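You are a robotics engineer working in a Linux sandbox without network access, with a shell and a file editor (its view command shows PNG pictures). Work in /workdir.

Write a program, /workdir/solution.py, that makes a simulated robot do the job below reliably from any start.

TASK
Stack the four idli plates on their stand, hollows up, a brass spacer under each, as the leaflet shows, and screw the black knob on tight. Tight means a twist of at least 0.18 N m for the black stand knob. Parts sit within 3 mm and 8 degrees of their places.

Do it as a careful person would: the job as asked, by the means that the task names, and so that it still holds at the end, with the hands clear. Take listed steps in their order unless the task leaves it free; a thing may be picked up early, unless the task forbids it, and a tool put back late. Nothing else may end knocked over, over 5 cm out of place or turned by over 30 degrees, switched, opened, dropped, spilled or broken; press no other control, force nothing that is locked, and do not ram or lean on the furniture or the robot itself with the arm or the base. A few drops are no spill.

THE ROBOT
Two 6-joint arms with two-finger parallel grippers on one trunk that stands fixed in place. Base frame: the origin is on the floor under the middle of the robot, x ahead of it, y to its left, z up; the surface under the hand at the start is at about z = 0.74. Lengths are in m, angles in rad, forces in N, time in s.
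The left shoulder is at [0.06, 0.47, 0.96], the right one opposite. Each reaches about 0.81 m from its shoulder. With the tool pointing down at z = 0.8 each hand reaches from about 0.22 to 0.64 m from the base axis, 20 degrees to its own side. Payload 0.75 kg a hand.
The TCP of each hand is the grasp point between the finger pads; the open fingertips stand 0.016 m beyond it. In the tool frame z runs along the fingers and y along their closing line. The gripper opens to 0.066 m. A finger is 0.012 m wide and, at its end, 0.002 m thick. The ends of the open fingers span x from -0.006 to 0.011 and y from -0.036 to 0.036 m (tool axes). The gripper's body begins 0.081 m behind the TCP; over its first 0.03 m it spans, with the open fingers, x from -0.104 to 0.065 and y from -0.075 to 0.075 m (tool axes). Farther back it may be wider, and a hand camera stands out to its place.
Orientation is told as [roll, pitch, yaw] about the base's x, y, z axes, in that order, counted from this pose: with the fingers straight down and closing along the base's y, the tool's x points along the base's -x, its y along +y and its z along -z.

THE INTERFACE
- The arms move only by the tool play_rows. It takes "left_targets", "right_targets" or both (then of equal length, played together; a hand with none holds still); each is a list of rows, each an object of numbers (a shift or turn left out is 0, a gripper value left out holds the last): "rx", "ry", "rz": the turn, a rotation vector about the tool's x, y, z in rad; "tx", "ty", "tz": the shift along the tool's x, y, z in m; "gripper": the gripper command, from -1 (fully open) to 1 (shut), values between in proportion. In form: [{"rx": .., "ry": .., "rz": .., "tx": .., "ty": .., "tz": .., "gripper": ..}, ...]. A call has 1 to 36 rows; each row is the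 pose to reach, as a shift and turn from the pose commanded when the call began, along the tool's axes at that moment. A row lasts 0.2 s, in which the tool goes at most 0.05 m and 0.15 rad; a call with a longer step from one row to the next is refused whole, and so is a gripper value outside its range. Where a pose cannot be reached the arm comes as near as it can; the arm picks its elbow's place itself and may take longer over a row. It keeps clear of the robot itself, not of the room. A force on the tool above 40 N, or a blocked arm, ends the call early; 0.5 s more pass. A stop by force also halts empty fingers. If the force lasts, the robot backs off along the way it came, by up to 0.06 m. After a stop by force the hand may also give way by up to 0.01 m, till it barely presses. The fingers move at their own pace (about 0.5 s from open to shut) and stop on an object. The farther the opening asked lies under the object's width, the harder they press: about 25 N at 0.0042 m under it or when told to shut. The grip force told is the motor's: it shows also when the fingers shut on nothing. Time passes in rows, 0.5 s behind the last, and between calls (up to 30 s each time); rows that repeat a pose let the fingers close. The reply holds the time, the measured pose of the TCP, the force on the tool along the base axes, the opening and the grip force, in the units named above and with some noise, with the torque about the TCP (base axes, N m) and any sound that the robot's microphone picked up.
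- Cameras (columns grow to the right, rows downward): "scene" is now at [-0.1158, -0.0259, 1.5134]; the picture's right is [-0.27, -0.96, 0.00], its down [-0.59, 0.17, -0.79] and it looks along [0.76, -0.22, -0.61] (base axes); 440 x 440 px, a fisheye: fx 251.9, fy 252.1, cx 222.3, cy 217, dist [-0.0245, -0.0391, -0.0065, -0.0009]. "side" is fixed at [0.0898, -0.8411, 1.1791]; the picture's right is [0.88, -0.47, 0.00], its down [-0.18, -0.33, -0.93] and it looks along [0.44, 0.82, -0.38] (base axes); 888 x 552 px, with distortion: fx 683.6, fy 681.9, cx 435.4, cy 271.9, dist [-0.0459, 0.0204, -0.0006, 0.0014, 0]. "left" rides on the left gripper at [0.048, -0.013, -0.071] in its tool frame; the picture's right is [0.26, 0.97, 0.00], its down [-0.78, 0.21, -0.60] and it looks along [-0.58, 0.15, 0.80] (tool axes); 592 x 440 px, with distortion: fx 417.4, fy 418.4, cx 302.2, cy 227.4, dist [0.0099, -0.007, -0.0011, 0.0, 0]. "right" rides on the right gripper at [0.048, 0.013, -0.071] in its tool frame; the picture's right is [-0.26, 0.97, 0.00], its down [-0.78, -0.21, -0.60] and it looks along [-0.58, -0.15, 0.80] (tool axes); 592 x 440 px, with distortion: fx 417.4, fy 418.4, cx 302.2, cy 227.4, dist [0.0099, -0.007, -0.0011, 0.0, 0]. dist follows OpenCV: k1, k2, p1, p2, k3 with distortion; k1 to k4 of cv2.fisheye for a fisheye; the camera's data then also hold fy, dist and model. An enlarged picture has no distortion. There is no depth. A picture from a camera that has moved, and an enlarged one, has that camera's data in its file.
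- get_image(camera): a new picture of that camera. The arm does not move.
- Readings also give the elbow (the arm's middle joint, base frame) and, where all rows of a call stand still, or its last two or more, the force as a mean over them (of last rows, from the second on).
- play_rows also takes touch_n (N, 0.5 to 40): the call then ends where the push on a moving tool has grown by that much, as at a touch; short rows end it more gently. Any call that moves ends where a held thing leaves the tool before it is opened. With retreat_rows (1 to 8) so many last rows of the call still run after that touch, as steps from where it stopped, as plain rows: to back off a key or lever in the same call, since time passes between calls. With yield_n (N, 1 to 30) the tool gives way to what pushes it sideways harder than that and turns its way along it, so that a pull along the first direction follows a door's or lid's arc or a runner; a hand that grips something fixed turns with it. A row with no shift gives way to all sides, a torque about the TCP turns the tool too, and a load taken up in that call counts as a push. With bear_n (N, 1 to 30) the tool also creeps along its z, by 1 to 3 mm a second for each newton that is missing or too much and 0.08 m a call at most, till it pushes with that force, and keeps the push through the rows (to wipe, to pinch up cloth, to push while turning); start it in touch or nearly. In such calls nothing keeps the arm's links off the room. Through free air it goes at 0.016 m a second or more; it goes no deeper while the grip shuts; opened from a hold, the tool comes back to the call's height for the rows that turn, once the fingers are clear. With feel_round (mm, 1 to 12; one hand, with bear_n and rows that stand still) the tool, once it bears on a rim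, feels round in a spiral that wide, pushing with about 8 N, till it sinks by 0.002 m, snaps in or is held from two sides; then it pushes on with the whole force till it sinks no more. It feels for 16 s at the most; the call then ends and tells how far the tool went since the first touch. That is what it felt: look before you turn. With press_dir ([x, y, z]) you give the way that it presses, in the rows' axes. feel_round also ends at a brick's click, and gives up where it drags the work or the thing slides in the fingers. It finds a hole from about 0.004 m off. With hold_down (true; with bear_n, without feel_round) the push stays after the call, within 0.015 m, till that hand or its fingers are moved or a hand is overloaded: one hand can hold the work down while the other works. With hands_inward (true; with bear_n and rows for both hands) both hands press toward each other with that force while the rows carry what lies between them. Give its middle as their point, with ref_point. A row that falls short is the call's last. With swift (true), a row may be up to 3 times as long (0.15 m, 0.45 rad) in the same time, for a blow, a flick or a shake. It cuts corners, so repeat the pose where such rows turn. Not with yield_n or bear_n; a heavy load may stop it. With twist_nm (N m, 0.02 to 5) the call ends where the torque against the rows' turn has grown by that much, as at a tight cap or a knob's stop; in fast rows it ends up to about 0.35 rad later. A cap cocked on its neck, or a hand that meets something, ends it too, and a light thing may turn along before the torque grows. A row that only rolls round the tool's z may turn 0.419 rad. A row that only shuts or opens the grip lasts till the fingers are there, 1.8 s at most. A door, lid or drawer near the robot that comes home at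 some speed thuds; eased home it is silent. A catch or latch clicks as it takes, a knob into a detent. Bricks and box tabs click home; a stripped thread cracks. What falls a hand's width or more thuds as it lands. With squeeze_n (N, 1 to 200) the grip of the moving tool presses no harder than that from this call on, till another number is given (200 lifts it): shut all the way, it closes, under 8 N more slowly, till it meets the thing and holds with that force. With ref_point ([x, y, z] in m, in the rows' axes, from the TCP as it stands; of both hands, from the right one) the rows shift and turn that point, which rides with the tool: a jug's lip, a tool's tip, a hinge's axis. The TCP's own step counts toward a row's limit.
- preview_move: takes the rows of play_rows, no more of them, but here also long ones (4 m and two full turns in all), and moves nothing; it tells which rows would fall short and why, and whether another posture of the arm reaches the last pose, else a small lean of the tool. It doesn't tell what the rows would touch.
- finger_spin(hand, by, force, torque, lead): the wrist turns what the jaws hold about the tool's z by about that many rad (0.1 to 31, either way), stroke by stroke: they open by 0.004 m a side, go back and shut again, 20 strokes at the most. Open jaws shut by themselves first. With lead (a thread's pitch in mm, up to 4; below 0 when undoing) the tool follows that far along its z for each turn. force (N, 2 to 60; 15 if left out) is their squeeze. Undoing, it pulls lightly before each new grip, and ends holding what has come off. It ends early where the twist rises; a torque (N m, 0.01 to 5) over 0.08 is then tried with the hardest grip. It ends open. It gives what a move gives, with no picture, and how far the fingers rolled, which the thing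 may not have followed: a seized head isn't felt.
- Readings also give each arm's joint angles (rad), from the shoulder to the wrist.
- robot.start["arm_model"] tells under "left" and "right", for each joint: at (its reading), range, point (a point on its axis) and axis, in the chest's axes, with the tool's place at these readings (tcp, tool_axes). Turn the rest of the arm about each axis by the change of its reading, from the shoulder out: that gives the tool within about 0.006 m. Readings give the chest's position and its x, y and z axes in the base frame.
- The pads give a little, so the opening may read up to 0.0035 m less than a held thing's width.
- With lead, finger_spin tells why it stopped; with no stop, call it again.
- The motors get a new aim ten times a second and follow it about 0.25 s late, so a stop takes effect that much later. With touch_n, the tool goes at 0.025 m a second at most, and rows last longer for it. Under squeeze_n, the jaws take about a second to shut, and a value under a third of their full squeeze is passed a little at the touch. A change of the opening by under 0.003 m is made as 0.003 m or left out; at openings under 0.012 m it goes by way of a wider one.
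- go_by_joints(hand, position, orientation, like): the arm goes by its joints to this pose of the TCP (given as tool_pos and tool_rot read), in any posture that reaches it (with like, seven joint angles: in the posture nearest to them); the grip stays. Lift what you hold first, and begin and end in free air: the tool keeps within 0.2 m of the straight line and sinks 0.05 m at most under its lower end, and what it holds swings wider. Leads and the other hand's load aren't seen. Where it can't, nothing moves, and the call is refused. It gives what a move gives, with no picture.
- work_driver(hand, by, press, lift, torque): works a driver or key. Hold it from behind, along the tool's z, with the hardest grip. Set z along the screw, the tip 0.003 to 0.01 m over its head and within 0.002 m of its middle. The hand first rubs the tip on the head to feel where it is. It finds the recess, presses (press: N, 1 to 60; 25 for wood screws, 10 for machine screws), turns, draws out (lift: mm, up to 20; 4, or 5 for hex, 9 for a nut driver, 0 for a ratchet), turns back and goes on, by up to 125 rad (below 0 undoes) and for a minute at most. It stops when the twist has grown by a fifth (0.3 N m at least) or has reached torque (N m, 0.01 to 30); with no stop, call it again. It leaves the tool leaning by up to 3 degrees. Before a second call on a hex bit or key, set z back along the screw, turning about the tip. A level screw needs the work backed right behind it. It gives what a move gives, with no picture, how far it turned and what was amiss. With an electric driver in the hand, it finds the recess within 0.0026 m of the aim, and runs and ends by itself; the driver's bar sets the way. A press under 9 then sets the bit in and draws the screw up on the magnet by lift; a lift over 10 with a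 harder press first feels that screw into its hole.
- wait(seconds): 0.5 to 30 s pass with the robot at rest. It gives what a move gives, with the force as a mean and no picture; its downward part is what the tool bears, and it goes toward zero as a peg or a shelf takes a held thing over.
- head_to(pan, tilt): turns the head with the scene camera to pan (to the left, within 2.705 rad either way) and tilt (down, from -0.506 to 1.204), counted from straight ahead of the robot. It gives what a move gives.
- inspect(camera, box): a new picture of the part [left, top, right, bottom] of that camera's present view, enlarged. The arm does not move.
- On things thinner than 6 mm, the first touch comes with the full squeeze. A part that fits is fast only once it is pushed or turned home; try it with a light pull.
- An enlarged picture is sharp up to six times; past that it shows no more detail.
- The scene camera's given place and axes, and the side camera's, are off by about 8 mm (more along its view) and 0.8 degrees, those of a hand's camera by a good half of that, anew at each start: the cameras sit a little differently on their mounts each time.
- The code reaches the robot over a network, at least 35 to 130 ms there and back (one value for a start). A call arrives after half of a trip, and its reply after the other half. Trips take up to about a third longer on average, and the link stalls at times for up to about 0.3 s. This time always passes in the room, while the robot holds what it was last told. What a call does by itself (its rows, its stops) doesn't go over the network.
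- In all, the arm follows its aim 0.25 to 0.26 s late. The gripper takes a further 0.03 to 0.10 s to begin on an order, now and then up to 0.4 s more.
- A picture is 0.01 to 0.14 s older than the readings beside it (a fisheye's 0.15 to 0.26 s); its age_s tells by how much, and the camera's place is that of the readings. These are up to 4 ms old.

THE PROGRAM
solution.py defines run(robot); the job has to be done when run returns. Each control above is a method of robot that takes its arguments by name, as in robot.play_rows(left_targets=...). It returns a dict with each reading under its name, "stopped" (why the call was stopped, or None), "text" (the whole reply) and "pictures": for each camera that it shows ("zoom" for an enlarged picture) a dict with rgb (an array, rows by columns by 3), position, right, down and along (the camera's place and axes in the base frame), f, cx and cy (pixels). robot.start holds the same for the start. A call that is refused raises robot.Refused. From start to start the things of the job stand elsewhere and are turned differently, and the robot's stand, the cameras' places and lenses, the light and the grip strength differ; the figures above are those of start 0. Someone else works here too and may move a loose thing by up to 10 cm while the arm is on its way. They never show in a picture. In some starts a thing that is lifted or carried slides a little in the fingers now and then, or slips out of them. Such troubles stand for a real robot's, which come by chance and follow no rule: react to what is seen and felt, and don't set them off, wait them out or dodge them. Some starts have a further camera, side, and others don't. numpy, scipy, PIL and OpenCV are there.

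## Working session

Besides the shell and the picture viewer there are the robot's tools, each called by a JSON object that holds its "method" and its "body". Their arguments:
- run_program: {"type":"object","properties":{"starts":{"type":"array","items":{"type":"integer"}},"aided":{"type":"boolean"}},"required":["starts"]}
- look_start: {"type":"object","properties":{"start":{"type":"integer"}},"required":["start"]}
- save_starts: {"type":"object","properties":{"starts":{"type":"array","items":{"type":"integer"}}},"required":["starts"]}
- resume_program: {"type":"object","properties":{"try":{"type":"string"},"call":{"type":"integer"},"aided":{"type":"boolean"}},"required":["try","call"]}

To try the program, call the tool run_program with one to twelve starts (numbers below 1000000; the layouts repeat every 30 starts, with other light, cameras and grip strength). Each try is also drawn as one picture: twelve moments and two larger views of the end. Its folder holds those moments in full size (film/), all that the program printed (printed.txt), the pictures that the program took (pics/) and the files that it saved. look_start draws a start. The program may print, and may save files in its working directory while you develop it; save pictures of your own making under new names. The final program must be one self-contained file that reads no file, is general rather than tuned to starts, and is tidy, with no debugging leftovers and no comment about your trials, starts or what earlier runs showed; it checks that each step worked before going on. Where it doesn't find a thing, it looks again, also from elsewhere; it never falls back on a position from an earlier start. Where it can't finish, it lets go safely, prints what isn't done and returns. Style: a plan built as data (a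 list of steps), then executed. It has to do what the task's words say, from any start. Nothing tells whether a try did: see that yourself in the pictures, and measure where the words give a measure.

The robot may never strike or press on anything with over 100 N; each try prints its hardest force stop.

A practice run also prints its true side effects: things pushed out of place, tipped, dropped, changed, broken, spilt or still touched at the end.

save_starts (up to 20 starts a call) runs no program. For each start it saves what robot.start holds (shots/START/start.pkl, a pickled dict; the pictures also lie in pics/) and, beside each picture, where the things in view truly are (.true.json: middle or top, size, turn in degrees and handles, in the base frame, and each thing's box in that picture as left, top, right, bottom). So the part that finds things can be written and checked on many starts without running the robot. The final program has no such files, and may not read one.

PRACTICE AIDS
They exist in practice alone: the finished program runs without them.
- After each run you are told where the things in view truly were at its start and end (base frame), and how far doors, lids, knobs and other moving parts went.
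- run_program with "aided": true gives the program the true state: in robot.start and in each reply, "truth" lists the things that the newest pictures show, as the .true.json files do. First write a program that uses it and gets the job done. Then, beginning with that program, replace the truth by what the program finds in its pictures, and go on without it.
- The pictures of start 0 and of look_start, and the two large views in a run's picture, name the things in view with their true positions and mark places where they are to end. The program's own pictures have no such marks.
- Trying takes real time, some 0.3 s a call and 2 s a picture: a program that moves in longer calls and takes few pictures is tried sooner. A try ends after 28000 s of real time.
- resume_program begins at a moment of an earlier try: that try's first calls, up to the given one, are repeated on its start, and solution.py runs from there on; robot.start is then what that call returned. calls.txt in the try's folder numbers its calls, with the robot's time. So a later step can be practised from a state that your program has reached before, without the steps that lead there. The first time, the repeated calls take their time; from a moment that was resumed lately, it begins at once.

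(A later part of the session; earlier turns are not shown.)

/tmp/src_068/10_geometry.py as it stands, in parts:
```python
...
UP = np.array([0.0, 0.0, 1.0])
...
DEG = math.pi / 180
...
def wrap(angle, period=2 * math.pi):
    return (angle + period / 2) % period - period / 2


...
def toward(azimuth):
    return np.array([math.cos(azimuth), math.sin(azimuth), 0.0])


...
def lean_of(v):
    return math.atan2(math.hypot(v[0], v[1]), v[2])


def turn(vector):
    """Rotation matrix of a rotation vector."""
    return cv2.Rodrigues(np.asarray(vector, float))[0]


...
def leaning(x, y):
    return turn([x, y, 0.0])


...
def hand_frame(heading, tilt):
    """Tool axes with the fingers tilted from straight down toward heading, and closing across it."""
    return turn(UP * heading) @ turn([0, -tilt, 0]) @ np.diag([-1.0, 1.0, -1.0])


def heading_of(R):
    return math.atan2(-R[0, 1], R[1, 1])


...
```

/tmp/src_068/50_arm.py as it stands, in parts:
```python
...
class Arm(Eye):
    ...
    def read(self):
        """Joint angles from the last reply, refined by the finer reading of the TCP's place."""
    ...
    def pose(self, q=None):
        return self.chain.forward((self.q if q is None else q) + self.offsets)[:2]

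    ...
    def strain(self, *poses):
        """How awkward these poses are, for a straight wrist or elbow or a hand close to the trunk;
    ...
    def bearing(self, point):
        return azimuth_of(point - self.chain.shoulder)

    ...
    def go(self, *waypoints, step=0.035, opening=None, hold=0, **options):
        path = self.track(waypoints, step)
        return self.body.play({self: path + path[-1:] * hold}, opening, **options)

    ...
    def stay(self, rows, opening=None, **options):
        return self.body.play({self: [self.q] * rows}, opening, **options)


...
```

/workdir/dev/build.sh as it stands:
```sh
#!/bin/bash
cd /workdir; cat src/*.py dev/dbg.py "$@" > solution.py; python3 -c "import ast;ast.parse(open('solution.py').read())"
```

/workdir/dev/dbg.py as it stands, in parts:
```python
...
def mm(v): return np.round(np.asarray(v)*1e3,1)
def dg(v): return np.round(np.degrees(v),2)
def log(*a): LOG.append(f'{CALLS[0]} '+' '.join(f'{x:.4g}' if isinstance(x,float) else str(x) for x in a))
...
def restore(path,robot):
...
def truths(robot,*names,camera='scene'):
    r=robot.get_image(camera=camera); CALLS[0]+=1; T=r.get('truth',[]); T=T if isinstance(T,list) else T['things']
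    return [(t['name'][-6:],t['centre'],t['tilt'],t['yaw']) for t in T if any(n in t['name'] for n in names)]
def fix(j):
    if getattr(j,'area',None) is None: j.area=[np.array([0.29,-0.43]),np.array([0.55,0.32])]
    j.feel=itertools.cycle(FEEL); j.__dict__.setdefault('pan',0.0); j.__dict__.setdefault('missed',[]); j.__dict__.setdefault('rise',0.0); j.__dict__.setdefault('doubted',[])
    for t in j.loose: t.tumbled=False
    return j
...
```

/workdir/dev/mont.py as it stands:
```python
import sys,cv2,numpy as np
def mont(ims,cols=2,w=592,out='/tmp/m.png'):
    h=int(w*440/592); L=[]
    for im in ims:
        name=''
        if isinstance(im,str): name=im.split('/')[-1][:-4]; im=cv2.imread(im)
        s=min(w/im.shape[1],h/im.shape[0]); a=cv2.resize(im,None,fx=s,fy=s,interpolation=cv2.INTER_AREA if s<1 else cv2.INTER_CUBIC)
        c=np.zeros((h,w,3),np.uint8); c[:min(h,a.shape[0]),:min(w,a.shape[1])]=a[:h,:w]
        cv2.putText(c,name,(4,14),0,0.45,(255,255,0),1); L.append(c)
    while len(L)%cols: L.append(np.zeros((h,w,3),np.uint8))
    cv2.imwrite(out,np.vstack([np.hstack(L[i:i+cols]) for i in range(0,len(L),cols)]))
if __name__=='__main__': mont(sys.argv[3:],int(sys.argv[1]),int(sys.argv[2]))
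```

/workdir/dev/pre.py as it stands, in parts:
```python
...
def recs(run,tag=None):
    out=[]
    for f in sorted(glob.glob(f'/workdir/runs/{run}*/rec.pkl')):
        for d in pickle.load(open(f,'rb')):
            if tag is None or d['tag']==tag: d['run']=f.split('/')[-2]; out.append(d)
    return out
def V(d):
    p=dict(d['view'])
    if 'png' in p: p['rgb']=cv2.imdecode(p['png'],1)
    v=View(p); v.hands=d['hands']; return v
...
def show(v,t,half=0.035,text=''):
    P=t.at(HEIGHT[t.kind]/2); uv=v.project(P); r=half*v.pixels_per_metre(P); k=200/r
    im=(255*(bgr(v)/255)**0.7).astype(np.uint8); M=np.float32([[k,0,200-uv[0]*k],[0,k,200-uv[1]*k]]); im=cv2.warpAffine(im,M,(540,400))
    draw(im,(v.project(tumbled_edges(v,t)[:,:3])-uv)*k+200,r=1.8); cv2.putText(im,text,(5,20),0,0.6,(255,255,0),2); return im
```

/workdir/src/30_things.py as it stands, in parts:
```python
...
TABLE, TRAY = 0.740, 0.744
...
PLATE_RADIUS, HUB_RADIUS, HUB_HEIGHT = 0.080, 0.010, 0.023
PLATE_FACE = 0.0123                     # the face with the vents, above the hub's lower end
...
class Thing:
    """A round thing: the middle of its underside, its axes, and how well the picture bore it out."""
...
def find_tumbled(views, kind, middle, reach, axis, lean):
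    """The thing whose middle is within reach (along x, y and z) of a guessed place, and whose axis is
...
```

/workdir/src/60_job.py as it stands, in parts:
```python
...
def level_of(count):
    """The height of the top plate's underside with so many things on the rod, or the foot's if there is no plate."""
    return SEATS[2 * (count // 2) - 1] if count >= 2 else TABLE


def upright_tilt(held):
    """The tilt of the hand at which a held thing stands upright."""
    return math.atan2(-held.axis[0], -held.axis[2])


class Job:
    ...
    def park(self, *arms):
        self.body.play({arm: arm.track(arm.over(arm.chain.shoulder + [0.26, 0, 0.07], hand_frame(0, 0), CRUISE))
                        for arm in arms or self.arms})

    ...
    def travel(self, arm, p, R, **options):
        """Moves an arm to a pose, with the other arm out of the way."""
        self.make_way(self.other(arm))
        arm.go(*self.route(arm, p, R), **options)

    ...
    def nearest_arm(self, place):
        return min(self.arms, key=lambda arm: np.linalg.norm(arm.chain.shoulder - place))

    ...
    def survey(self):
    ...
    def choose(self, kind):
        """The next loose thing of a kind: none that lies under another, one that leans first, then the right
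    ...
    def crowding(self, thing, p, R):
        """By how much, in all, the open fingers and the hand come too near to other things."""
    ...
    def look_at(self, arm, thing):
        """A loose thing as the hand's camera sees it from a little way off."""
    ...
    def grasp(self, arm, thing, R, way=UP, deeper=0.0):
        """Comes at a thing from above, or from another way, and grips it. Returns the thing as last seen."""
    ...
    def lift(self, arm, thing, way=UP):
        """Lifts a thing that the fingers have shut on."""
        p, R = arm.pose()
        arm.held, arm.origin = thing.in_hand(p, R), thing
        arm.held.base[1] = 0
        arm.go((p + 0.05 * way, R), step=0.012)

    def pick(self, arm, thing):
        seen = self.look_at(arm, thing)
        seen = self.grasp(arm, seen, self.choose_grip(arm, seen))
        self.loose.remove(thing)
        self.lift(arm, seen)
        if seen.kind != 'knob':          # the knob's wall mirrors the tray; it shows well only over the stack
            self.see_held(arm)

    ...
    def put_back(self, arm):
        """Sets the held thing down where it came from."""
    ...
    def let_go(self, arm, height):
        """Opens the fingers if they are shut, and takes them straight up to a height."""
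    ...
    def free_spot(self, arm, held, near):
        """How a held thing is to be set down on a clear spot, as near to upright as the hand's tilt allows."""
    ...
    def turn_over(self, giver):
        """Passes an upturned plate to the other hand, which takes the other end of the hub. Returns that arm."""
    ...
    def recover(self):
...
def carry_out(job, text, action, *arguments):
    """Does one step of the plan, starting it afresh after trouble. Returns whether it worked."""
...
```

```bash
cd /workdir; grep -v "press\|lower\|top spacer" runs/070_start126/log.txt | cut -c1-220
```

```text
427 survey [430.4 -58.7 740. ] [('knob', array([ 624.5, -359.4]), 1.0)]
429 top plate [  0.9   0.1 -37.1] [ 0.04 -0.15] 0.96 12
431 top plate [  0.5   0.3 -37.1] [ 0.02 -0.13] 0.98 12
433 top plate [  1.2   0.  -36.9] [ 0.03 -0.23] 0.9 12
435 top plate [1.1 0.5 0.8] [ 0.02 -0.23] 0.96 12
436 stagger 0.47
437 T [(' plate', [0.428, -0.058, 0.858], 0, 178.0), (' plate', [0.427, -0.058, 0.782], 0, -64.0), (' plate', [0.32, -0.1, 0.011], 180, -15.0), (' plate', [0.426, -0.059, 0.82], 0, -4.0)]
441 strays plate [(array([ 655.8, -303.6,  755.5]), 0.15), (array([255.7, 506.5, 755.5]), 0.16), (array([408.3, 396.4, 755.5]), 0.11), (array([ 652.1, -192.2,  755.5]), 0.17)]
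444 propped left -0.6 [457.2  17.9 828.2] 90.12 -108.9 0.3208385
446 propped left 0.6 [346.6 -16.7 828.9] 91.75 -1.52 0.20905675
449 propped right -0.6 [346.2 -11.2 825.7] 91.09 1.13 0.19722602
451 propped right 0.6 [ 434.8 -144.7  826.2] 95 102 0.21877113
465 strays plate [(array([426.9, -53.4, 755.5]), 0.23), (array([ 472.5, -220. ,  755.5]), 0.17), (array([ 456. , -152.1,  755.5]), 0.19), (array([441.5, 350.3, 755.5]), 0.06), (array([624.1, 267.2, 755.5]), 0.13)]
479 strays plate [(array([432.6, 593.6, 755.5]), 0.15), (array([265.7, 268.1, 755.5]), 0.11), (array([278.5, 317.2, 755.5]), 0.12), (array([532.8, 605.4, 755.5]), 0.14), (array([696. , -22.9, 755.5]), 0.09), (array([426.
493 strays plate [(array([ 709.6, -149. ,  755.5]), 0.16), (array([645.9, 276.9, 755.5]), 0.11), (array([434.6, 132.3, 755.5]), 0.11), (array([466.7, 286.9, 755.5]), 0.08), (array([464. , 126.8, 755.5]), 0.14), (array([5
506 strays plate [(array([416.2, 255.4, 755.5]), 0.11), (array([ 290.1, -190.2,  755.5]), 0.12), (array([691.3, -40.9, 755.5]), 0.14), (array([ 426.2, -338.8,  755.5]), 0.09)]
520 strays plate [(array([ 419.8, -585.4,  755.5]), 0.14), (array([ 276.2, -291.6,  755.5]), 0.14), (array([ 328.6, -577.3,  755.5]), 0.15), (array([682.9,   2.1, 755.5]), 0.05), (array([ 670.4, -323.5,  755.5]), 0.11), 
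534 strays plate [(array([699. , 106.1, 755.5]), 0.13), (array([ 528.6, -417.5,  755.5]), 0.06), (array([ 508.3, -328. ,  755.5]), 0.07), (array([ 646.9, -420.5,  755.5]), 0.15), (array([ 669.2, -261.8,  755.5]), 0.1), (
534 TROUBLE put plate 4 no loose plate is to be seen 
550 survey [430.4 -58.7 740. ] [('knob', array([ 624.5, -359.5]), 1.0)]
552 top plate [0.9 0.5 0.9] [ 0.06 -0.21] 0.48 12
553 stagger 0.47
557 strays plate [(array([ 672.6, -324.8,  755.5]), 0.15), (array([255.4, 506.5, 755.5]), 0.16), (array([408.3, 397.2, 755.5]), 0.1), (array([ 641.1, -188.2,  755.5]), 0.16)]
560 propped left -0.6 [457.7  18.9 830.7] 90 -109.6 0.31159353
562 propped left 0.6 [348.5 -16.5 827.7] 92.68 -2.26 0.2130288
565 propped right -0.6 [347.3 -11.  824.7] 91.09 1.13 0.20185947
567 propped right 0.6 [ 433.7 -150.4  833.4] 88.7 104.7 0.20348427
581 strays plate [(array([422.2, -37.9, 755.5]), 0.23), (array([ 461. , -218.5,  755.5]), 0.16), (array([ 456.5, -154.9,  755.5]), 0.19), (array([440.2, 344.1, 755.5]), 0.06), (array([634. , 260.6, 755.5]), 0.14)]
595 strays plate [(array([428.3, 593.6, 755.5]), 0.16), (array([260.7, 264.1, 755.5]), 0.13), (array([533.6, 600.4, 755.5]), 0.13), (array([425.3, 267.3, 755.5]), 0.13), (array([297. , 331.5, 755.5]), 0.1), (array([676.4
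609 strays plate [(array([ 712.8, -141.2,  755.5]), 0.16), (array([653.2, 278.6, 755.5]), 0.11), (array([455.7, 266.8, 755.5]), 0.06), (array([456.1, 141.5, 755.5]), 0.14), (array([546.4, 412.5, 755.5]), 0.05), (array([5
624 strays plate [(array([693.6, -43.9, 755.5]), 0.14), (array([527. , 124.8, 755.5]), 0.2), (array([418.4, 253.4, 755.5]), 0.1), (array([ 416.5, -333.6,  755.5]), 0.09), (array([434.9, -51.4, 755.5]), 0.23), (array([ 29
638 strays plate [(array([ 421.1, -582.8,  755.5]), 0.15), (array([ 275. , -269.6,  755.5]), 0.12), (array([678.4,  -0.1, 755.5]), 0.06), (array([ 328.6, -576.8,  755.5]), 0.15), (array([ 671.4, -324.7,  755.5]), 0.11), 
652 strays plate [(array([707.8, 112.6, 755.5]), 0.13), (array([ 532.6, -417.7,  755.5]), 0.06), (array([ 485.8, -338.5,  755.5]), 0.07), (array([ 646.1, -421.2,  755.5]), 0.15), (array([ 669.2, -263.1,  755.5]), 0.1), (
652 TROUBLE put plate 4 no loose plate is to be seen 
668 survey [430.4 -58.7 740. ] [('knob', array([ 624.6, -359.5]), 1.0)]
670 top plate [1.  0.3 0.6] [ 0.07 -0.22] 0.42 12
671 stagger 0.47
675 strays plate [(array([255.7, 506.5, 755.5]), 0.16), (array([ 678.6, -330.6,  755.5]), 0.17), (array([408.8, 398.2, 755.5]), 0.11), (array([ 410.6, -651.7,  755.5]), 0.11)]
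678 propped left -0.6 [404.4  17.7 823.9] 89.78 -86.2 0.2859445
680 propped left 0.6 [347.3 -13.9 828.2] 92.06 -3.4 0.22064577
683 propped right -0.6 [345.9 -12.9 826.2] 91.09 1.13 0.20219053
685 propped right 0.6 [ 436.2 -143.1  824.9] 92.99 99.77 0.21049751
698 strays plate [(array([411.7, -38.8, 755.5]), 0.23), (array([ 444. , -221. ,  755.5]), 0.14), (array([ 451.5, -143.6,  755.5]), 0.19), (array([442.2, 353.8, 755.5]), 0.07)]
712 strays plate [(array([438.8, 587.8, 755.5]), 0.15), (array([261.2, 262.6, 755.5]), 0.14), (array([533.6, 600.6, 755.5]), 0.14), (array([424.6, 265.8, 755.5]), 0.12), (array([676.7, -28.1, 755.5]), 0.1), (array([275.7
726 strays plate [(array([ 714.8, -142.2,  755.5]), 0.16), (array([654.9, 278.1, 755.5]), 0.11), (array([440.4, 122.5, 755.5]), 0.11), (array([462.5, 286.9, 755.5]), 0.08), (array([538.1, 411. , 755.5]), 0.05), (array([7
739 strays plate [(array([689.8, -45.4, 755.5]), 0.14), (array([417.2, 251.1, 755.5]), 0.1), (array([ 292.1, -190.7,  755.5]), 0.12), (array([ 425.4, -332.1,  755.5]), 0.08)]
753 strays plate [(array([ 419.6, -582.6,  755.5]), 0.14), (array([ 273.4, -268.1,  755.5]), 0.12), (array([668.2, -11.4, 755.5]), 0.06), (array([ 329.1, -576.8,  755.5]), 0.15), (array([ 468.2, -496.9,  755.5]), 0.11), 
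767 strays plate [(array([705.8, 106.1, 755.5]), 0.13), (array([ 529.6, -415. ,  755.5]), 0.06), (array([ 488.5, -336.5,  755.5]), 0.07), (array([ 627.1, -421.2,  755.5]), 0.12), (array([ 667.2, -262.3,  755.5]), 0.1), (
767 TROUBLE put plate 4 no loose plate is to be seen 
783 survey [430.4 -58.7 740. ] [('knob', array([ 624.6, -359.5]), 1.0)]
785 top plate [1.  0.1 0.6] [ 0.1  -0.18] 0.52 12
786 stagger 0.47
790 strays plate [(array([ 669.6, -326.8,  755.5]), 0.14), (array([255.4, 506.3, 755.5]), 0.16), (array([412.6, 400.2, 755.5]), 0.11), (array([ 653.8, -197. ,  755.5]), 0.16)]
793 propped left -0.6 [408.9  24.5 832.7] 92.23 -83.92 0.28856727
795 propped left 0.6 [347.8 -16.4 829.2] 92.02 -1.9 0.21588829
798 propped right -0.6 [354.8  -7.  822.6] 105.8 -3.47 0.16224803
800 propped right 0.6 [ 435.  -146.9  829.2] 93.51 102.2 0.22134398
814 strays plate [(array([415.2, -42.9, 755.5]), 0.24), (array([ 458.8, -216.8,  755.5]), 0.17), (array([ 454. , -150.9,  755.5]), 0.21), (array([429.5, 348.1, 755.5]), 0.06), (array([639.7, 259.9, 755.5]), 0.14)]
828 strays plate [(array([434.3, 590.1, 755.5]), 0.17), (array([256.7, 265.6, 755.5]), 0.12), (array([530.8, 598.9, 755.5]), 0.14), (array([686.4, -30.6, 755.5]), 0.08), (array([274.5, 314.5, 755.5]), 0.12), (array([422.
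842 strays plate [(array([645.9, 276.6, 755.5]), 0.11), (array([467.5, 288.1, 755.5]), 0.07), (array([ 713.8, -137.9,  755.5]), 0.16), (array([435.1, 139.5, 755.5]), 0.11), (array([525.6, 404.4, 755.5]), 0.05), (array([7
855 strays plate [(array([691.3, -41.3, 755.5]), 0.14), (array([423.2, 244.4, 755.5]), 0.11), (array([ 291.4, -190. ,  755.5]), 0.12), (array([ 426.7, -340.6,  755.5]), 0.09)]
869 strays plate [(array([ 422.1, -581.3,  755.5]), 0.14), (array([ 275.5, -269.1,  755.5]), 0.12), (array([677.4,   1.3, 755.5]), 0.07), (array([ 328.9, -576.3,  755.5]), 0.14), (array([ 471.7, -497.6,  755.5]), 0.1), (
883 strays plate [(array([ 552.1, -449. ,  755.5]), 0.06), (array([708.3, 109.8, 755.5]), 0.13), (array([ 503. , -329.2,  755.5]), 0.07), (array([ 668.9, -267.3,  755.5]), 0.1), (array([ 642.9, -423.7,  755.5]), 0.14), (
883 TROUBLE put plate 4 no loose plate is to be seen 
899 survey [430.4 -58.7 740. ] [('knob', array([ 624.6, -359.4]), 1.0)]
901 top plate [1.2 0.4 1. ] [ 0.01 -0.23] 0.45 12
902 stagger 0.47
906 strays plate [(array([ 656.6, -326.1,  755.5]), 0.14), (array([255.4, 506.5, 755.5]), 0.16), (array([415.6, 402.9, 755.5]), 0.11), (array([ 647.6, -193.5,  755.5]), 0.17)]
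909 propped left -0.6 [407.4  23.6 828.4] 90.59 -77.12 0.30264932
911 propped left 0.6 [355.5 -20.8 820.2] 94.34 -3.02 0.20402083
914 propped right -0.6 [347.9 -11.3 824.2] 91.09 1.13 0.20058216
916 propped right 0.6 [ 485.2 -103.1  829.7] 89.17 140.3 0.28783792
930 strays plate [(array([413.9, -37.4, 755.5]), 0.24), (array([ 445. , -219.3,  755.5]), 0.15), (array([ 454. , -143.9,  755.5]), 0.21), (array([440. , 347.3, 755.5]), 0.06), (array([637. , 262.1, 755.5]), 0.14)]
944 strays plate [(array([429.6, 589.3, 755.5]), 0.15), (array([259.7, 261.1, 755.5]), 0.12), (array([532.3, 599.9, 755.5]), 0.15), (array([279. , 311.5, 755.5]), 0.12), (array([676.9, -30.9, 755.5]), 0.11), (array([422.
958 strays plate [(array([649.9, 273.4, 755.5]), 0.11), (array([ 709.1, -134.9,  755.5]), 0.17), (array([463.7, 285.9, 755.5]), 0.08), (array([453.1, 142.3, 755.5]), 0.12), (array([554.7, 136.5, 755.5]), 0.07), (array([5
972 strays plate [(array([420.4, 277.6, 755.5]), 0.1), (array([686.3, -44.6, 755.5]), 0.13), (array([470.3, 112.3, 755.5]), 0.18), (array([431.9, -50.6, 755.5]), 0.25), (array([ 295.9, -191.7,  755.5]), 0.12)]
986 strays plate [(array([ 419.1, -583.3,  755.5]), 0.14), (array([ 272.7, -266.8,  755.5]), 0.12), (array([672.7,  -2.4, 755.5]), 0.05), (array([ 329.6, -579.1,  755.5]), 0.14), (array([ 670.9, -323.5,  755.5]), 0.11), 
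1000 strays plate [(array([704.8,  96.8, 755.5]), 0.12), (array([ 524.4, -414.7,  755.5]), 0.06), (array([ 646.1, -423.2,  755.5]), 0.15), (array([ 486.3, -338.3,  755.5]), 0.07), (array([ 669.2, -265.3,  755.5]), 0.1), 
1000 TROUBLE put plate 4 no loose plate is to be seen 
1016 survey [430.4 -58.7 740. ] [('knob', array([ 624.6, -359.5]), 1.0)]
1018 top plate [1.2 0.1 1. ] [ 0.01 -0.18] 0.44 12
1019 stagger 0.47
1023 strays plate [(array([255.4, 506.5, 755.5]), 0.16), (array([ 676.8, -331.1,  755.5]), 0.15), (array([420.8, 410.7, 755.5]), 0.1), (array([ 651.6, -196.2,  755.5]), 0.16)]
1026 propped left -0.6 [459.5  11.3 822.9] 91.72 -107.7 0.31728998
1028 propped left 0.6 [353.3 -14.6 823.4] 93.05 -0.77 0.20970872
1031 propped right -0.6 [363.1   9.2 812.4] 94.35 -6.73 0.1499493
1033 propped right 0.6 [ 436.4 -142.8  824.4] 94.68 100.8 0.2120366
1047 strays plate [(array([413.9, -42.1, 755.5]), 0.25), (array([ 467. , -213.5,  755.5]), 0.19), (array([ 454.5, -151.4,  755.5]), 0.19), (array([426. , 343.8, 755.5]), 0.06), (array([637. , 261.9, 755.5]), 0.14)]
1061 strays plate [(array([436.8, 591.3, 755.5]), 0.15), (array([260.9, 261.6, 755.5]), 0.13), (array([531.1, 601.9, 755.5]), 0.14), (array([279.7, 312.2, 755.5]), 0.11), (array([424.8, 264.4, 755.5]), 0.12), (array([693
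1075 strays plate [(array([ 714.6, -133.7,  755.5]), 0.16), (array([646.4, 273.9, 755.5]), 0.12), (array([463.7, 285.6, 755.5]), 0.08), (array([452.6, 141.8, 755.5]), 0.13), (array([553.2, 136.8, 755.5]), 0.08), (array([
1089 strays plate [(array([693.3, -44.6, 755.5]), 0.14), (array([418.2, 251.9, 755.5]), 0.1), (array([526.7, 126.3, 755.5]), 0.19), (array([ 425.7, -331.8,  755.5]), 0.09), (array([ 294.1, -190. ,  755.5]), 0.12)]
1103 strays plate [(array([ 423.6, -580.8,  755.5]), 0.14), (array([ 274.7, -268.1,  755.5]), 0.13), (array([680.7,   8.9, 755.5]), 0.06), (array([ 328.4, -576.3,  755.5]), 0.14), (array([ 667.4, -323. ,  755.5]), 0.11),
1117 strays plate [(array([707.8, 113.8, 755.5]), 0.12), (array([ 528.9, -415.5,  755.5]), 0.06), (array([ 490.3, -336. ,  755.5]), 0.07), (array([ 644.4, -420.5,  755.5]), 0.15), (array([ 666.2, -258.3,  755.5]), 0.1), 
1117 TROUBLE put plate 4 no loose plate is to be seen 
1133 survey [430.4 -58.7 740. ] [('knob', array([ 624.6, -359.4]), 1.0)]
1135 top plate [1.2 0.2 1.2] [ 0.05 -0.22] 0.49 12
1136 stagger 0.47
1140 strays plate [(array([ 677.1, -332.6,  755.5]), 0.19), (array([255.4, 506.5, 755.5]), 0.16), (array([411.3, 398.2, 755.5]), 0.11), (array([ 639.6, -190.2,  755.5]), 0.17)]
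1143 propped left -0.6 [457.   16.5 827.4] 89.49 -97.73 0.31911477
1145 propped left 0.6 [348.  -17.5 828.2] 92.02 -1.9 0.2223718
1148 propped right -0.6 [360.7   5.9 814.8] 95.34 -5.27 0.14774863
1150 propped right 0.6 [ 483.5 -103.1  823.7] 89.17 140.3 0.28206447
1165 strays plate [(array([416.7, -46.1, 755.5]), 0.23), (array([ 501.4, -186.2,  755.5]), 0.23), (array([ 477.3, -223.1,  755.5]), 0.21), (array([ 454.5, -150.9,  755.5]), 0.2), (array([448.5, 348.6, 755.5]), 0.07), (ar
1179 strays plate [(array([433.3, 590.6, 755.5]), 0.17), (array([263.2, 269.8, 755.5]), 0.11), (array([528.8, 600.4, 755.5]), 0.14), (array([667.2, -24.6, 755.5]), 0.07), (array([278.2, 313.2, 755.5]), 0.13), (array([291
1193 strays plate [(array([645.7, 275.1, 755.5]), 0.12), (array([ 716.3, -144.7,  755.5]), 0.16), (array([463.7, 285.4, 755.5]), 0.08), (array([436.1, 130.5, 755.5]), 0.11), (array([524.4, 405.9, 755.5]), 0.05), (array([
1206 strays plate [(array([421.9, 261.9, 755.5]), 0.11), (array([685.8, -50.1, 755.5]), 0.13), (array([ 292.4, -190.5,  755.5]), 0.11), (array([ 425.7, -330.8,  755.5]), 0.09)]
1220 strays plate [(array([ 419.1, -582.1,  755.5]), 0.14), (array([ 272.7, -268.6,  755.5]), 0.12), (array([662.7, -16.9, 755.5]), 0.05), (array([ 328.9, -576.8,  755.5]), 0.14), (array([ 468.9, -497.1,  755.5]), 0.11),
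1234 strays plate [(array([705.8, 108.6, 755.5]), 0.13), (array([ 560.7, -445.7,  755.5]), 0.07), (array([ 488.5, -337.2,  755.5]), 0.08), (array([ 626.4, -423.7,  755.5]), 0.12), (array([ 669.2, -264.3,  755.5]), 0.1), 
1234 TROUBLE put plate 4 no loose plate is to be seen 
1235 T [(' plate', [0.428, -0.058, 0.858], 0, 178.0), (' plate', [0.427, -0.058, 0.782], 0, -64.0), (' plate', [0.32, -0.1, 0.011], 180, -15.0), (' plate', [0.426, -0.059, 0.82], 0, -4.0)]
```

```bash
cd /workdir; sed -n '480,486p;503,508p' runs/069_start126/calls.txt; cat > dev/s11.py <<'E'
import glob
@guarded
def run(robot):
    j=fix(restore(glob.glob('/workdir/runs/068_start126/state_*_14.pkl')[0],robot)); j.unsure=True
    for a in j.arms: a.lag*=0
    log('T',truths(robot,'plate')[:]); j.recover(); log('T',truths(robot,'plate'))
    globals()['ATTEMPTS']=2
    carry_out(j,'put plate 4',Job.stack,8); log('T',truths(robot,'plate'))
E
dev/build.sh dev/s11.py
```

```text
480 479.4 s play_rows
481 480.7 s play_rows
482 484.3 s play_rows
483 485.0 s play_rows
484 486.1 s head_to
485 486.1 s get_image
486 486.2 s get_image
503 491.1 s inspect
504 491.2 s get_image
505 493.8 s play_rows
506 493.8 s get_image
507 497.1 s play_rows
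508 497.1 s get_image
```

{"method": "resume_program", "body": {"try": "069_start126", "call": 490, "aided": true}}

```text
start 126: the program ran to its end; ended at 652 s after 249 calls; force stops 0; side effects: id plate on the floor; picture: runs/071_start126/film.png
truly, at the start (base frame, m): idli stand foot middle [0.519, 0.027, 0.83], turned 1.0 degrees; brass spacer middle [0.43, 0.244, 0.751], turned -89.0 degrees; idli plate middle [0.467, 0.382, 0.755], turned -89.0 degrees; brass spacer middle [0.445, -0.175, 0.751], turned -14.0 degrees; idli plate middle [0.476, -0.313, 0.755], turned -60.0 degrees; brass spacer middle [0.49, 0.245, 0.751], turned -89.0 degrees; idli plate middle [0.642, 0.313, 0.755], turned -39.0 degrees; brass spacer middle [0.494, -0.166, 0.751], turned 77.0 degrees; idli plate middle [0.644, -0.227, 0.755], turned -10.0 degrees; black stand knob middle [0.621, -0.357, 0.758], turned -85.0 degrees; orange drying tray middle [0.559, -0.264, 0.746], turned -85.0 degrees; green drying tray middle [0.553, 0.341, 0.746], turned -89.0 degrees
truly, at the end (base frame, m): idli stand foot middle [0.427, -0.058, 0.83], turned 2.0 degrees; idli plate middle [0.427, -0.059, 0.858], turned 177.0 degrees; idli plate middle [0.427, -0.058, 0.782], turned -64.0 degrees; brass spacer middle [0.426, -0.058, 0.877], turned -79.0 degrees; idli plate middle [0.208, 0.381, 0.011], turned -64.0 degrees; idli plate middle [0.426, -0.059, 0.82], turned -4.0 degrees; black stand knob middle [0.621, -0.358, 0.758], turned -85.0 degrees; orange drying tray middle [0.559, -0.264, 0.746], turned -85.0 degrees; green drying tray middle [0.553, 0.343, 0.746], turned -89.0 degrees
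Trouble in the step "put plate 4": no loose plate is to be seen
Trouble in the step "put plate 4": no loose plate is to be seen
```

```bash
cd /workdir; grep -v "press\|lower\|top spacer\|strays\|top plate" runs/071_start126/log.txt | cut -c1-200 | head -50
```

```text
405 T [(' plate', [0.427, -0.059, 0.858], 0, 177.0), (' plate', [0.427, -0.058, 0.782], 0, -64.0), (' plate', [0.265, 0.393, 1.013], 33, -70.0), (' plate', [0.426, -0.059, 0.82], 0, -4.0)]
428 survey [429.8 -58.9 740. ] [('knob', array([ 624.6, -359.4]), 1.0)]
437 stagger 0.47
438 T [(' plate', [0.427, -0.059, 0.858], 0, 177.0), (' plate', [0.427, -0.058, 0.782], 0, -64.0), (' plate', [0.208, 0.381, 0.011], 0, -64.0), (' plate', [0.426, -0.059, 0.82], 0, -4.0)]
445 propped left -0.6 [408.9  19.1 827.2] 92.99 -80.23 0.28359872
447 propped left 0.6 [354.2 -39.7 822.7] 87.65 -24.7 0.24429703
450 propped right -0.6 [352.3  -9.8 821.2] 91.4 -2.11 0.18393853
452 propped right 0.6 [ 436.4 -141.4  823.7] 92.8 99.93 0.2112788
536 TROUBLE put plate 4 no loose plate is to be seen 
552 survey [429.7 -58.9 740. ] [('knob', array([ 624.6, -359.4]), 1.0)]
555 stagger 0.47
562 propped left -0.6 [460.4  11.7 822.2] 93.97 -108 0.3167414
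564 propped left 0.6 [349.6 -17.6 826.7] 92.65 -1.51 0.21647729
567 propped right -0.6 [353.2  -9.2 822.7] 93.36 -2.38 0.17715374
569 propped right 0.6 [ 435.5 -143.4  824.9] 94.76 100.2 0.22178817
652 TROUBLE put plate 4 no loose plate is to be seen 
653 T [(' plate', [0.427, -0.059, 0.858], 0, 177.0), (' plate', [0.427, -0.058, 0.782], 0, -64.0), (' plate', [0.208, 0.381, 0.011], 0, -64.0), (' plate', [0.426, -0.059, 0.82], 0, -4.0)]
```

```bash
cd /workdir; grep -c TROUBLE runs/068_start*/log.txt | tr '\n' ' '; for s in 123 124 125 127 128 129 130 131 151; do ls runs/068_start$s | grep "_14.pkl\|_11.pkl\|_8.pkl" | tr '\n' ' '; grep "survey" runs/068_start$s/log.txt | tail -1 | cut -c1-40; done
cat > dev/s12.py <<'E'
import glob
def prop(j,az,lean,flip):
    thing=j.choose('plate'); arm=j.arms[0] if (az>0)!=flip else j.arms[1]
    if arm is not j.nearest_arm(thing.base):
        a=j.nearest_arm(thing.base); j.pick(a,thing); a.origin=j.free_spot(a,a.held,np.array([0.62,j.stand[1]+0.12*np.sign(arm.chain.shoulder[1]),TABLE])); j.put_back(a); j.let_go(a,TRAY+0.09); j.survey(); thing=j.choose('plate')
    seen=j.look_at(arm,thing); t=max(-35,min(-25 if flip else 30,45-lean))
    R=min((hand_frame(arm.bearing(seen.base)+a,t*DEG) for a in np.arange(-2.6,2.7,0.2)),key=lambda R:arm.strain((seen.base+0.02*UP,R),(seen.base+0.07*UP,R))+0.3*abs(wrap(heading_of(R)-arm.bearing(seen.base)))+400*j.crowding(seen,seen.base+0.03*UP,R))
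    j.lift(arm,j.grasp(arm,seen,R)); j.loose.remove(thing)
    if flip: arm=j.turn_over(arm)
    az,lean=az*DEG,lean*DEG; axes=turn(UP*az)@leaning(0,lean); rim=np.r_[j.stand[:2],level_of(j.count)+PLATE_FACE]
    middle=rim+PLATE_RADIUS*toward(az)+axes@[(rim[2]-TABLE-0.008)/math.sin(lean)-PLATE_RADIUS,0,0.009]
    S=hand_frame(az+math.pi,lean+upright_tilt(arm.held)); p=middle-S@arm.held.centre
    j.travel(arm,p+0.04*(UP+axes[:,2]),S); arm.go((p,S),step=0.005,hold=1); arm.stay(3,0.04); arm.held=None
    p,S=arm.pose(); arm.go((p+0.04*axes[:,2]+0.01*UP,S),step=0.01); j.park()
def loosep(robot,j): return [t[1:3] for t in truths(robot,'plate') if np.linalg.norm(np.array(t[1][:2])-j.stand[:2])>0.01]
@guarded
def run(robot):
    j=fix(restore(glob.glob(f'/workdir/runs/{RUN}/state_*_{STEP}.pkl')[0],robot))
    for case in CASES:
        j.recover()
        try: prop(j,*case)
        except Trouble as t: log('SETUP',case,t); continue
        log('CASE',case,loosep(robot,j))
        for attempt in range(3):
            try: j.recover(); j.choose('plate'); break
            except Trouble as t: log('TROUBLE',t)
        log('RESULT',loosep(robot,j))
E
```

```text
runs/068_start123/log.txt:0 runs/068_start124/log.txt:0 runs/068_start125/log.txt:0 runs/068_start126/log.txt:8 runs/068_start127/log.txt:1 runs/068_start128/log.txt:0 runs/068_start129/log.txt:1 runs/068_start130/log.txt:0 runs/068_start131/log.txt:0 runs/068_start151/log.txt:0 state_0206_8.pkl state_0281_11.pkl state_0358_14.pkl 52 survey [425.2  85.3 740. ] [('spacer'
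state_0221_8.pkl state_0305_11.pkl state_0411_14.pkl 52 survey [ 517.1 -128.   740. ] [('spac
state_0206_8.pkl state_0287_11.pkl state_0376_14.pkl 52 survey [500.4 -12.5 740. ] [('spacer'
state_0190_8.pkl state_0338_11.pkl state_0423_14.pkl 296 survey [381.8 -43.5 740. ] [('spacer
state_0217_8.pkl state_0324_11.pkl state_0423_14.pkl 52 survey [467.9  -6.5 740. ] [('spacer'
state_0207_8.pkl state_0309_11.pkl state_0401_14.pkl 271 survey [338.8 -25.9 740. ] [('spacer
state_0217_8.pkl state_0338_11.pkl state_0416_14.pkl 52 survey [478.7 -55.2 740. ] [('spacer'
state_0190_8.pkl state_0283_11.pkl state_0363_14.pkl 52 survey [522.    6.5 740. ] [('spacer'
state_0205_8.pkl state_0282_11.pkl state_0367_14.pkl 58 survey [354.7  19.7 740. ] [('spacer'
```

```bash
cd /workdir; echo "RUN,STEP='068_start125',14; CASES=[(70,78,False),(100,58,False),(-90,68,True),(80,62,True)]" > /tmp/c.py; dev/build.sh /tmp/c.py dev/s12.py
```

```text
(no output)
```

{"method": "resume_program", "body": {"try": "068_start125", "call": 376, "aided": true}}

```text
start 125: the program ran to its end; ended at 782 s after 391 calls; force stops 0; side effects: none; picture: runs/072_start125/film.png
truly, at the start (base frame, m): idli stand foot middle [0.498, -0.015, 0.83], turned 161.0 degrees; brass spacer middle [0.295, 0.178, 0.751], turned -88.0 degrees; idli plate middle [0.328, 0.317, 0.755], turned -88.0 degrees; brass spacer middle [0.285, -0.228, 0.751], turned -91.0 degrees; idli plate middle [0.322, -0.365, 0.755], turned -66.0 degrees; brass spacer middle [0.355, 0.181, 0.751], turned -88.0 degrees; idli plate middle [0.576, 0.31, 0.756], turned 20.0 degrees; brass spacer middle [0.345, -0.229, 0.751], turned -91.0 degrees; idli plate middle [0.497, -0.296, 0.755], turned -16.0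 degrees; black stand knob middle [0.463, -0.423, 0.758], turned -91.0 degrees; green drying tray middle [0.416, 0.278, 0.746], turned -88.0 degrees; orange drying tray middle [0.409, -0.324, 0.746], turned -91.0 degrees
truly, at the end (base frame, m): idli stand foot middle [0.377, -0.066, 0.83], turned 162.0 degrees; brass spacer middle [0.377, -0.066, 0.839], turned -40.0 degrees; idli plate middle [0.377, -0.065, 0.858], turned 140.0 degrees; brass spacer middle [0.377, -0.066, 0.763], turned -34.0 degrees; idli plate middle [0.377, -0.066, 0.782], turned 17.0 degrees; brass spacer middle [0.377, -0.065, 0.877], turned -57.0 degrees; idli plate middle [0.709, 0.318, 0.751], turned 7.0 degrees; brass spacer middle [0.376, -0.066, 0.801], turned -37.0 degrees; idli plate middle [0.377, -0.066, 0.82], turned -40.0 degrees; black stand knob middle [0.463, -0.423, 0.758], turned -91.0 degrees; orange drying tray middle [0.409, -0.324, 0.746], turned -91.0 degrees; green drying tray middle [0.414, 0.285, 0.746], turned -88.0 degrees; yellow napkin middle [0.611, -0.609, 0.746], its own corners [[0.537, -0.608, 0.741], [0.434, -0.704, 0.742], [0.621, -0.547, 0.742], [0.805, -0.543, 0.749]], 54% lying open
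```

```bash
cd /workdir; grep "CASE\|RESULT\|SETUP\|TROUBLE\|propped\|vents \[[0-9 ]\{3\}\|across\|looked\|STOP\|Error\|spot" runs/072_start125/log.txt | grep -v "   vents" | cut -c1-170 | head -50
```

```text
406 CASE (70, 78, False) [([0.4, 0.044, 0.815], 73)]
433 propped left -0.6 [402.4  45.4 815. ] 105.3 -106.5 0.5513682
437 vents [402.2  45.1 813.9] 73.02 71.83 12
437 across 1.322 38.08 -56.07
444 spot [380. 260. 740.] 0.1100639 0.2369 0 -35.31 0
461 RESULT [([0.378, 0.261, 0.755], 0)]
498 CASE (100, 58, False) [([0.347, 0.075, 0.786], 35)]
520 TROUBLE the plate has slid in the fingers
551 spot [360. 270. 740.] 0.11625 0.1946 -2.4 24.79 0
591 RESULT [([0.36, 0.268, 0.755], 0)]
617 spot [ 370. -340.  740.] 0.113357835 0.136 0 -25 0
637 CASE (-90, 68, True) [([0.374, -0.167, 0.815], 116)]
666 propped left -0.6 [358.   25.7 832.7] 89.83 -79.68 0.3030093
668 propped left 0.6 [303.  -58.  819.9] 98.43 -6.69 0.26935983
671 propped right -0.6 [ 310.6 -111.5  831.7] 86.5 25.73 0.2852474
673 propped right 0.6 [ 377.6 -166.   816.5] 115 96 0.62695235
677 looked over [ 377.4 -165.5  815.2] 116.8 94.98 0.5690033
677 across 1.066 31.17 50.13
688 spot [410. 310. 740.] 0.11125 0.16 0 -25 0
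721 RESULT [([0.407, 0.308, 0.755], 0)]
750 spot [710. 320. 740.] 0.1025 1.084 0 24.81 0
767 SETUP (80, 62, True) the right arm cannot get a view of [0.7  0.32 0.76]
```

```bash
cd /workdir; echo "RUN,STEP='068_start130',11; CASES=[(-80,48,True),(110,66,False),(-120,60,True),(60,50,False)]" > /tmp/c.py; dev/build.sh /tmp/c.py dev/s12.py
```

```text
(no output)
```

{"method": "resume_program", "body": {"try": "068_start130", "call": 338, "aided": true}}

```text
start 130: the program ran to its end; ended at 940 s after 577 calls; force stops 0; side effects: none; picture: runs/073_start130/film.png
truly, at the start (base frame, m): idli stand foot middle [0.475, -0.063, 0.83], turned 115.0 degrees; brass spacer middle [0.307, 0.161, 0.751], turned -91.0 degrees; idli plate middle [0.349, 0.298, 0.755], turned -91.0 degrees; brass spacer middle [0.292, -0.234, 0.751], turned -88.0 degrees; idli plate middle [0.337, -0.37, 0.755], turned -63.0 degrees; brass spacer middle [0.367, 0.16, 0.751], turned -91.0 degrees; idli plate middle [0.534, 0.316, 0.755], turned -100.0 degrees; brass spacer middle [0.352, -0.232, 0.751], turned -88.0 degrees; idli plate middle [0.508, -0.29, 0.755], turned -13.0 degrees; black stand knob middle [0.48, -0.419, 0.758], turned -88.0 degrees; orange drying tray middle [0.421, -0.324, 0.746], turned -88.0 degrees; green drying tray middle [0.434, 0.254, 0.746], turned -91.0 degrees; idli stand leaflet middle [0.732, -0.026, 0.873], turned -89.0 degrees
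truly, at the end (base frame, m): idli stand foot middle [0.376, -0.052, 0.83], turned 116.0 degrees; brass spacer middle [0.376, -0.052, 0.839], turned -49.0 degrees; idli plate middle [0.444, 0.277, 0.755], turned 129.0 degrees; brass spacer middle [0.377, -0.052, 0.763], turned -40.0 degrees; idli plate middle [0.376, -0.052, 0.782], turned 12.0 degrees; brass spacer middle [0.366, 0.165, 0.751], turned -91.0 degrees; idli plate middle [0.463, 0.522, 0.751], turned -68.0 degrees; brass spacer middle [0.376, -0.052, 0.801], turned -33.0 degrees; idli plate middle [0.376, -0.052, 0.82], turned 70.0 degrees; black stand knob middle [0.481, -0.421, 0.758], turned -87.0 degrees; orange drying tray middle [0.421, -0.326, 0.746], turned -87.0 degrees; green drying tray middle [0.433, 0.259, 0.746], turned -92.0 degrees; yellow napkin middle [0.611, -0.61, 0.746], its own corners [[0.536, -0.608, 0.741], [0.434, -0.704, 0.742], [0.621, -0.548, 0.742], [0.805, -0.543, 0.749]], 54% lying open
```

```bash
cd /workdir; grep "CASE\|RESULT\|SETUP\|TROUBLE\|propped\|vents \[[0-9 ]\{3\}\|across\|looked\|STOP\|Error" runs/073_start130/log.txt | grep -v "   vents" | cut -c1-150 | head -50
```

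```text
391 CASE (-80, 48, True) [([0.388, -0.205, 0.765], 166), ([0.534, 0.316, 0.755], 0)]
418 propped left -0.6 [365.7  18.9 812.7] 95.93 -86.9 0.28613198
420 propped left 0.6 [310.  -29.7 814.2] 95.6 -12 0.26271892
423 propped right -0.6 [309.3 -97.5 829.4] 93.25 43.24 0.27200025
425 propped right 0.6 [ 426.4 -123.4  806.2] 104.1 143.4 0.32417282
426 RESULT [([0.388, -0.205, 0.765], 166), ([0.534, 0.316, 0.755], 0)]
453 propped left -0.6 [365.6  18.9 812.2] 95.93 -86.9 0.2728584
455 propped left 0.6 [293.4 -39.2 817.2] 86.34 -4.91 0.2780191
458 propped right -0.6 [308.5 -99.  829.7] 93.26 43.37 0.27227148
460 propped right 0.6 [ 426.  -124.4  807.7] 107 141.7 0.31715798
479 CASE (110, 66, False) [([0.388, -0.206, 0.765], 166), ([0.366, 0.055, 0.799], 47)]
548 looked over [ 394.3 -197.2  756.5] 179.2 90 0.55727863
548 across 0.6083 24.18 -29.23
550 TROUBLE the plate is not before the fingers
581 looked over [ 394.6 -197.   756.2] 179.2 90 0.56326437
581 across 1.119 24.17 -79.25
634 propped left -0.6 [361.5  57.3 796.9] 131.8 -64.08 0.67148405
638 vents [362.2  59.5 801. ] 47.7 119.5 12
638 across 0.3658 24.95 -2.14
666 RESULT [([0.445, 0.275, 0.755], 0), ([0.381, 0.522, 0.751], 0)]
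724 CASE (-120, 60, True) [([0.445, 0.275, 0.755], 0), ([0.331, -0.132, 0.803], 128)]
758 propped left -0.6 [358.3  37.4 824.4] 86.96 -81.25 0.28072017
760 propped left 0.6 [303.3 -36.3 818.2] 94.74 -9.38 0.26715198
763 propped right -0.6 [ 340.3 -126.6  799. ] 128.8 55.96 0.52776134
767 looked over [ 335.5 -125.8  803.3] 129.2 62.17 0.5479241
767 across 0.3976 24.95 6.52
813 RESULT [([0.445, 0.275, 0.755], 0), ([0.42, 0.521, 0.751], 0)]
853 CASE (60, 50, False) [([0.445, 0.275, 0.755], 0), ([0.452, 0.051, 0.789], 37)]
885 propped left -0.6 [450.7  58.4 791.6] 142.4 -108.4 0.56793034
889 vents [450.3  57.8 790.9] 38 72.55 12
889 across 0.6659 18.12 -53.99
915 RESULT [([0.444, 0.277, 0.755], 0), ([0.463, 0.522, 0.751], 0)]
```

```bash
cd /workdir; grep "strays" runs/073_start130/log.txt | awk '$1<550' | cut -c1-200; cat > /tmp/t1.py <<'E'
exec(open('/workdir/dev/pre.py').read())
A=recs('073_start130')
R=[d for d in A if d['tag']=='look_over' and 540<d['call']<549]
vs=[V(d) for d in R]; g=R[0]['loc']['guess']; g=Thing('plate',g['base'],g['axes']); print(mm(g.centre),dg(lean_of(g.axis)))
ims=[]
for lean in (12,24):
    t0=time.time(); t=find_tumbled(vs,'plate',g.centre,[0.014]*3,g.axis,lean*DEG); print(lean,round(time.time()-t0,1),mm(t.centre),dg(lean_of(t.axis)),t.quality)
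    ims.append(np.hstack([show(v,t,0.1) for v in vs]))
cv2.imwrite('/tmp/m.png',cv2.resize(np.vstack(ims),None,fx=0.8,fy=0.8))
for d in A:
    if d['tag']=='find_stray' and 391<d['call']<418:
        c=d['loc']['centre']
        if np.linalg.norm(c[:2]-[0.388,-0.205])<0.05:
            for lean,reach in ((12,[.012,.012,0]),(24,[.012,.012,0]),(24,[.02,.02,0])):
                t=find_tumbled([V(d)],'plate',c,reach,-UP,lean*DEG); print('head',mm(c),lean,mm(t.centre),dg(lean_of(t.axis)),t.quality)
E
python3 /tmp/t1.py
```

```text
415 strays plate [(array([353.3, -44.3, 755.5]), 0.24), (array([ 400.3, -201.7,  755.5]), 0.46), (array([ 702.6, -109.6,  755.5]), 0.19), (array([698.9, -44.5, 755.5]), 0.36)]
450 strays plate [(array([353.3, -44.1, 755.5]), 0.23), (array([ 400.3, -201.7,  755.5]), 0.44), (array([ 700.4, -111.4,  755.5]), 0.21), (array([ 593.8, -600.1,  755.5]), 0.3)]
544 strays plate [(array([ 393.8, -197.7,  755.5]), 0.53), (array([353.3, -53.8, 755.5]), 0.23), (array([ 700.4, -111.6,  755.5]), 0.21), (array([ 600.8, -604.1,  755.5]), 0.35), (array([698.9, -44.5,
[ 393.8 -197.7  755.5] 179.25
12 2.2 [ 394.3 -197.2  756.5] 179.25 0.55727863
24 5.0 [ 394.3 -197.2  756.5] 179.25 0.55727863
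head [ 395.6 -195.2  755.5] 12 [ 400.3 -201.7  755.5] 165.52 0.46020126
head [ 395.6 -195.2  755.5] 24 [ 400.3 -201.7  755.5] 165.46 0.46328583
head [ 395.6 -195.2  755.5] 24 [ 400.3 -201.7  755.5] 165.46 0.46328583
```

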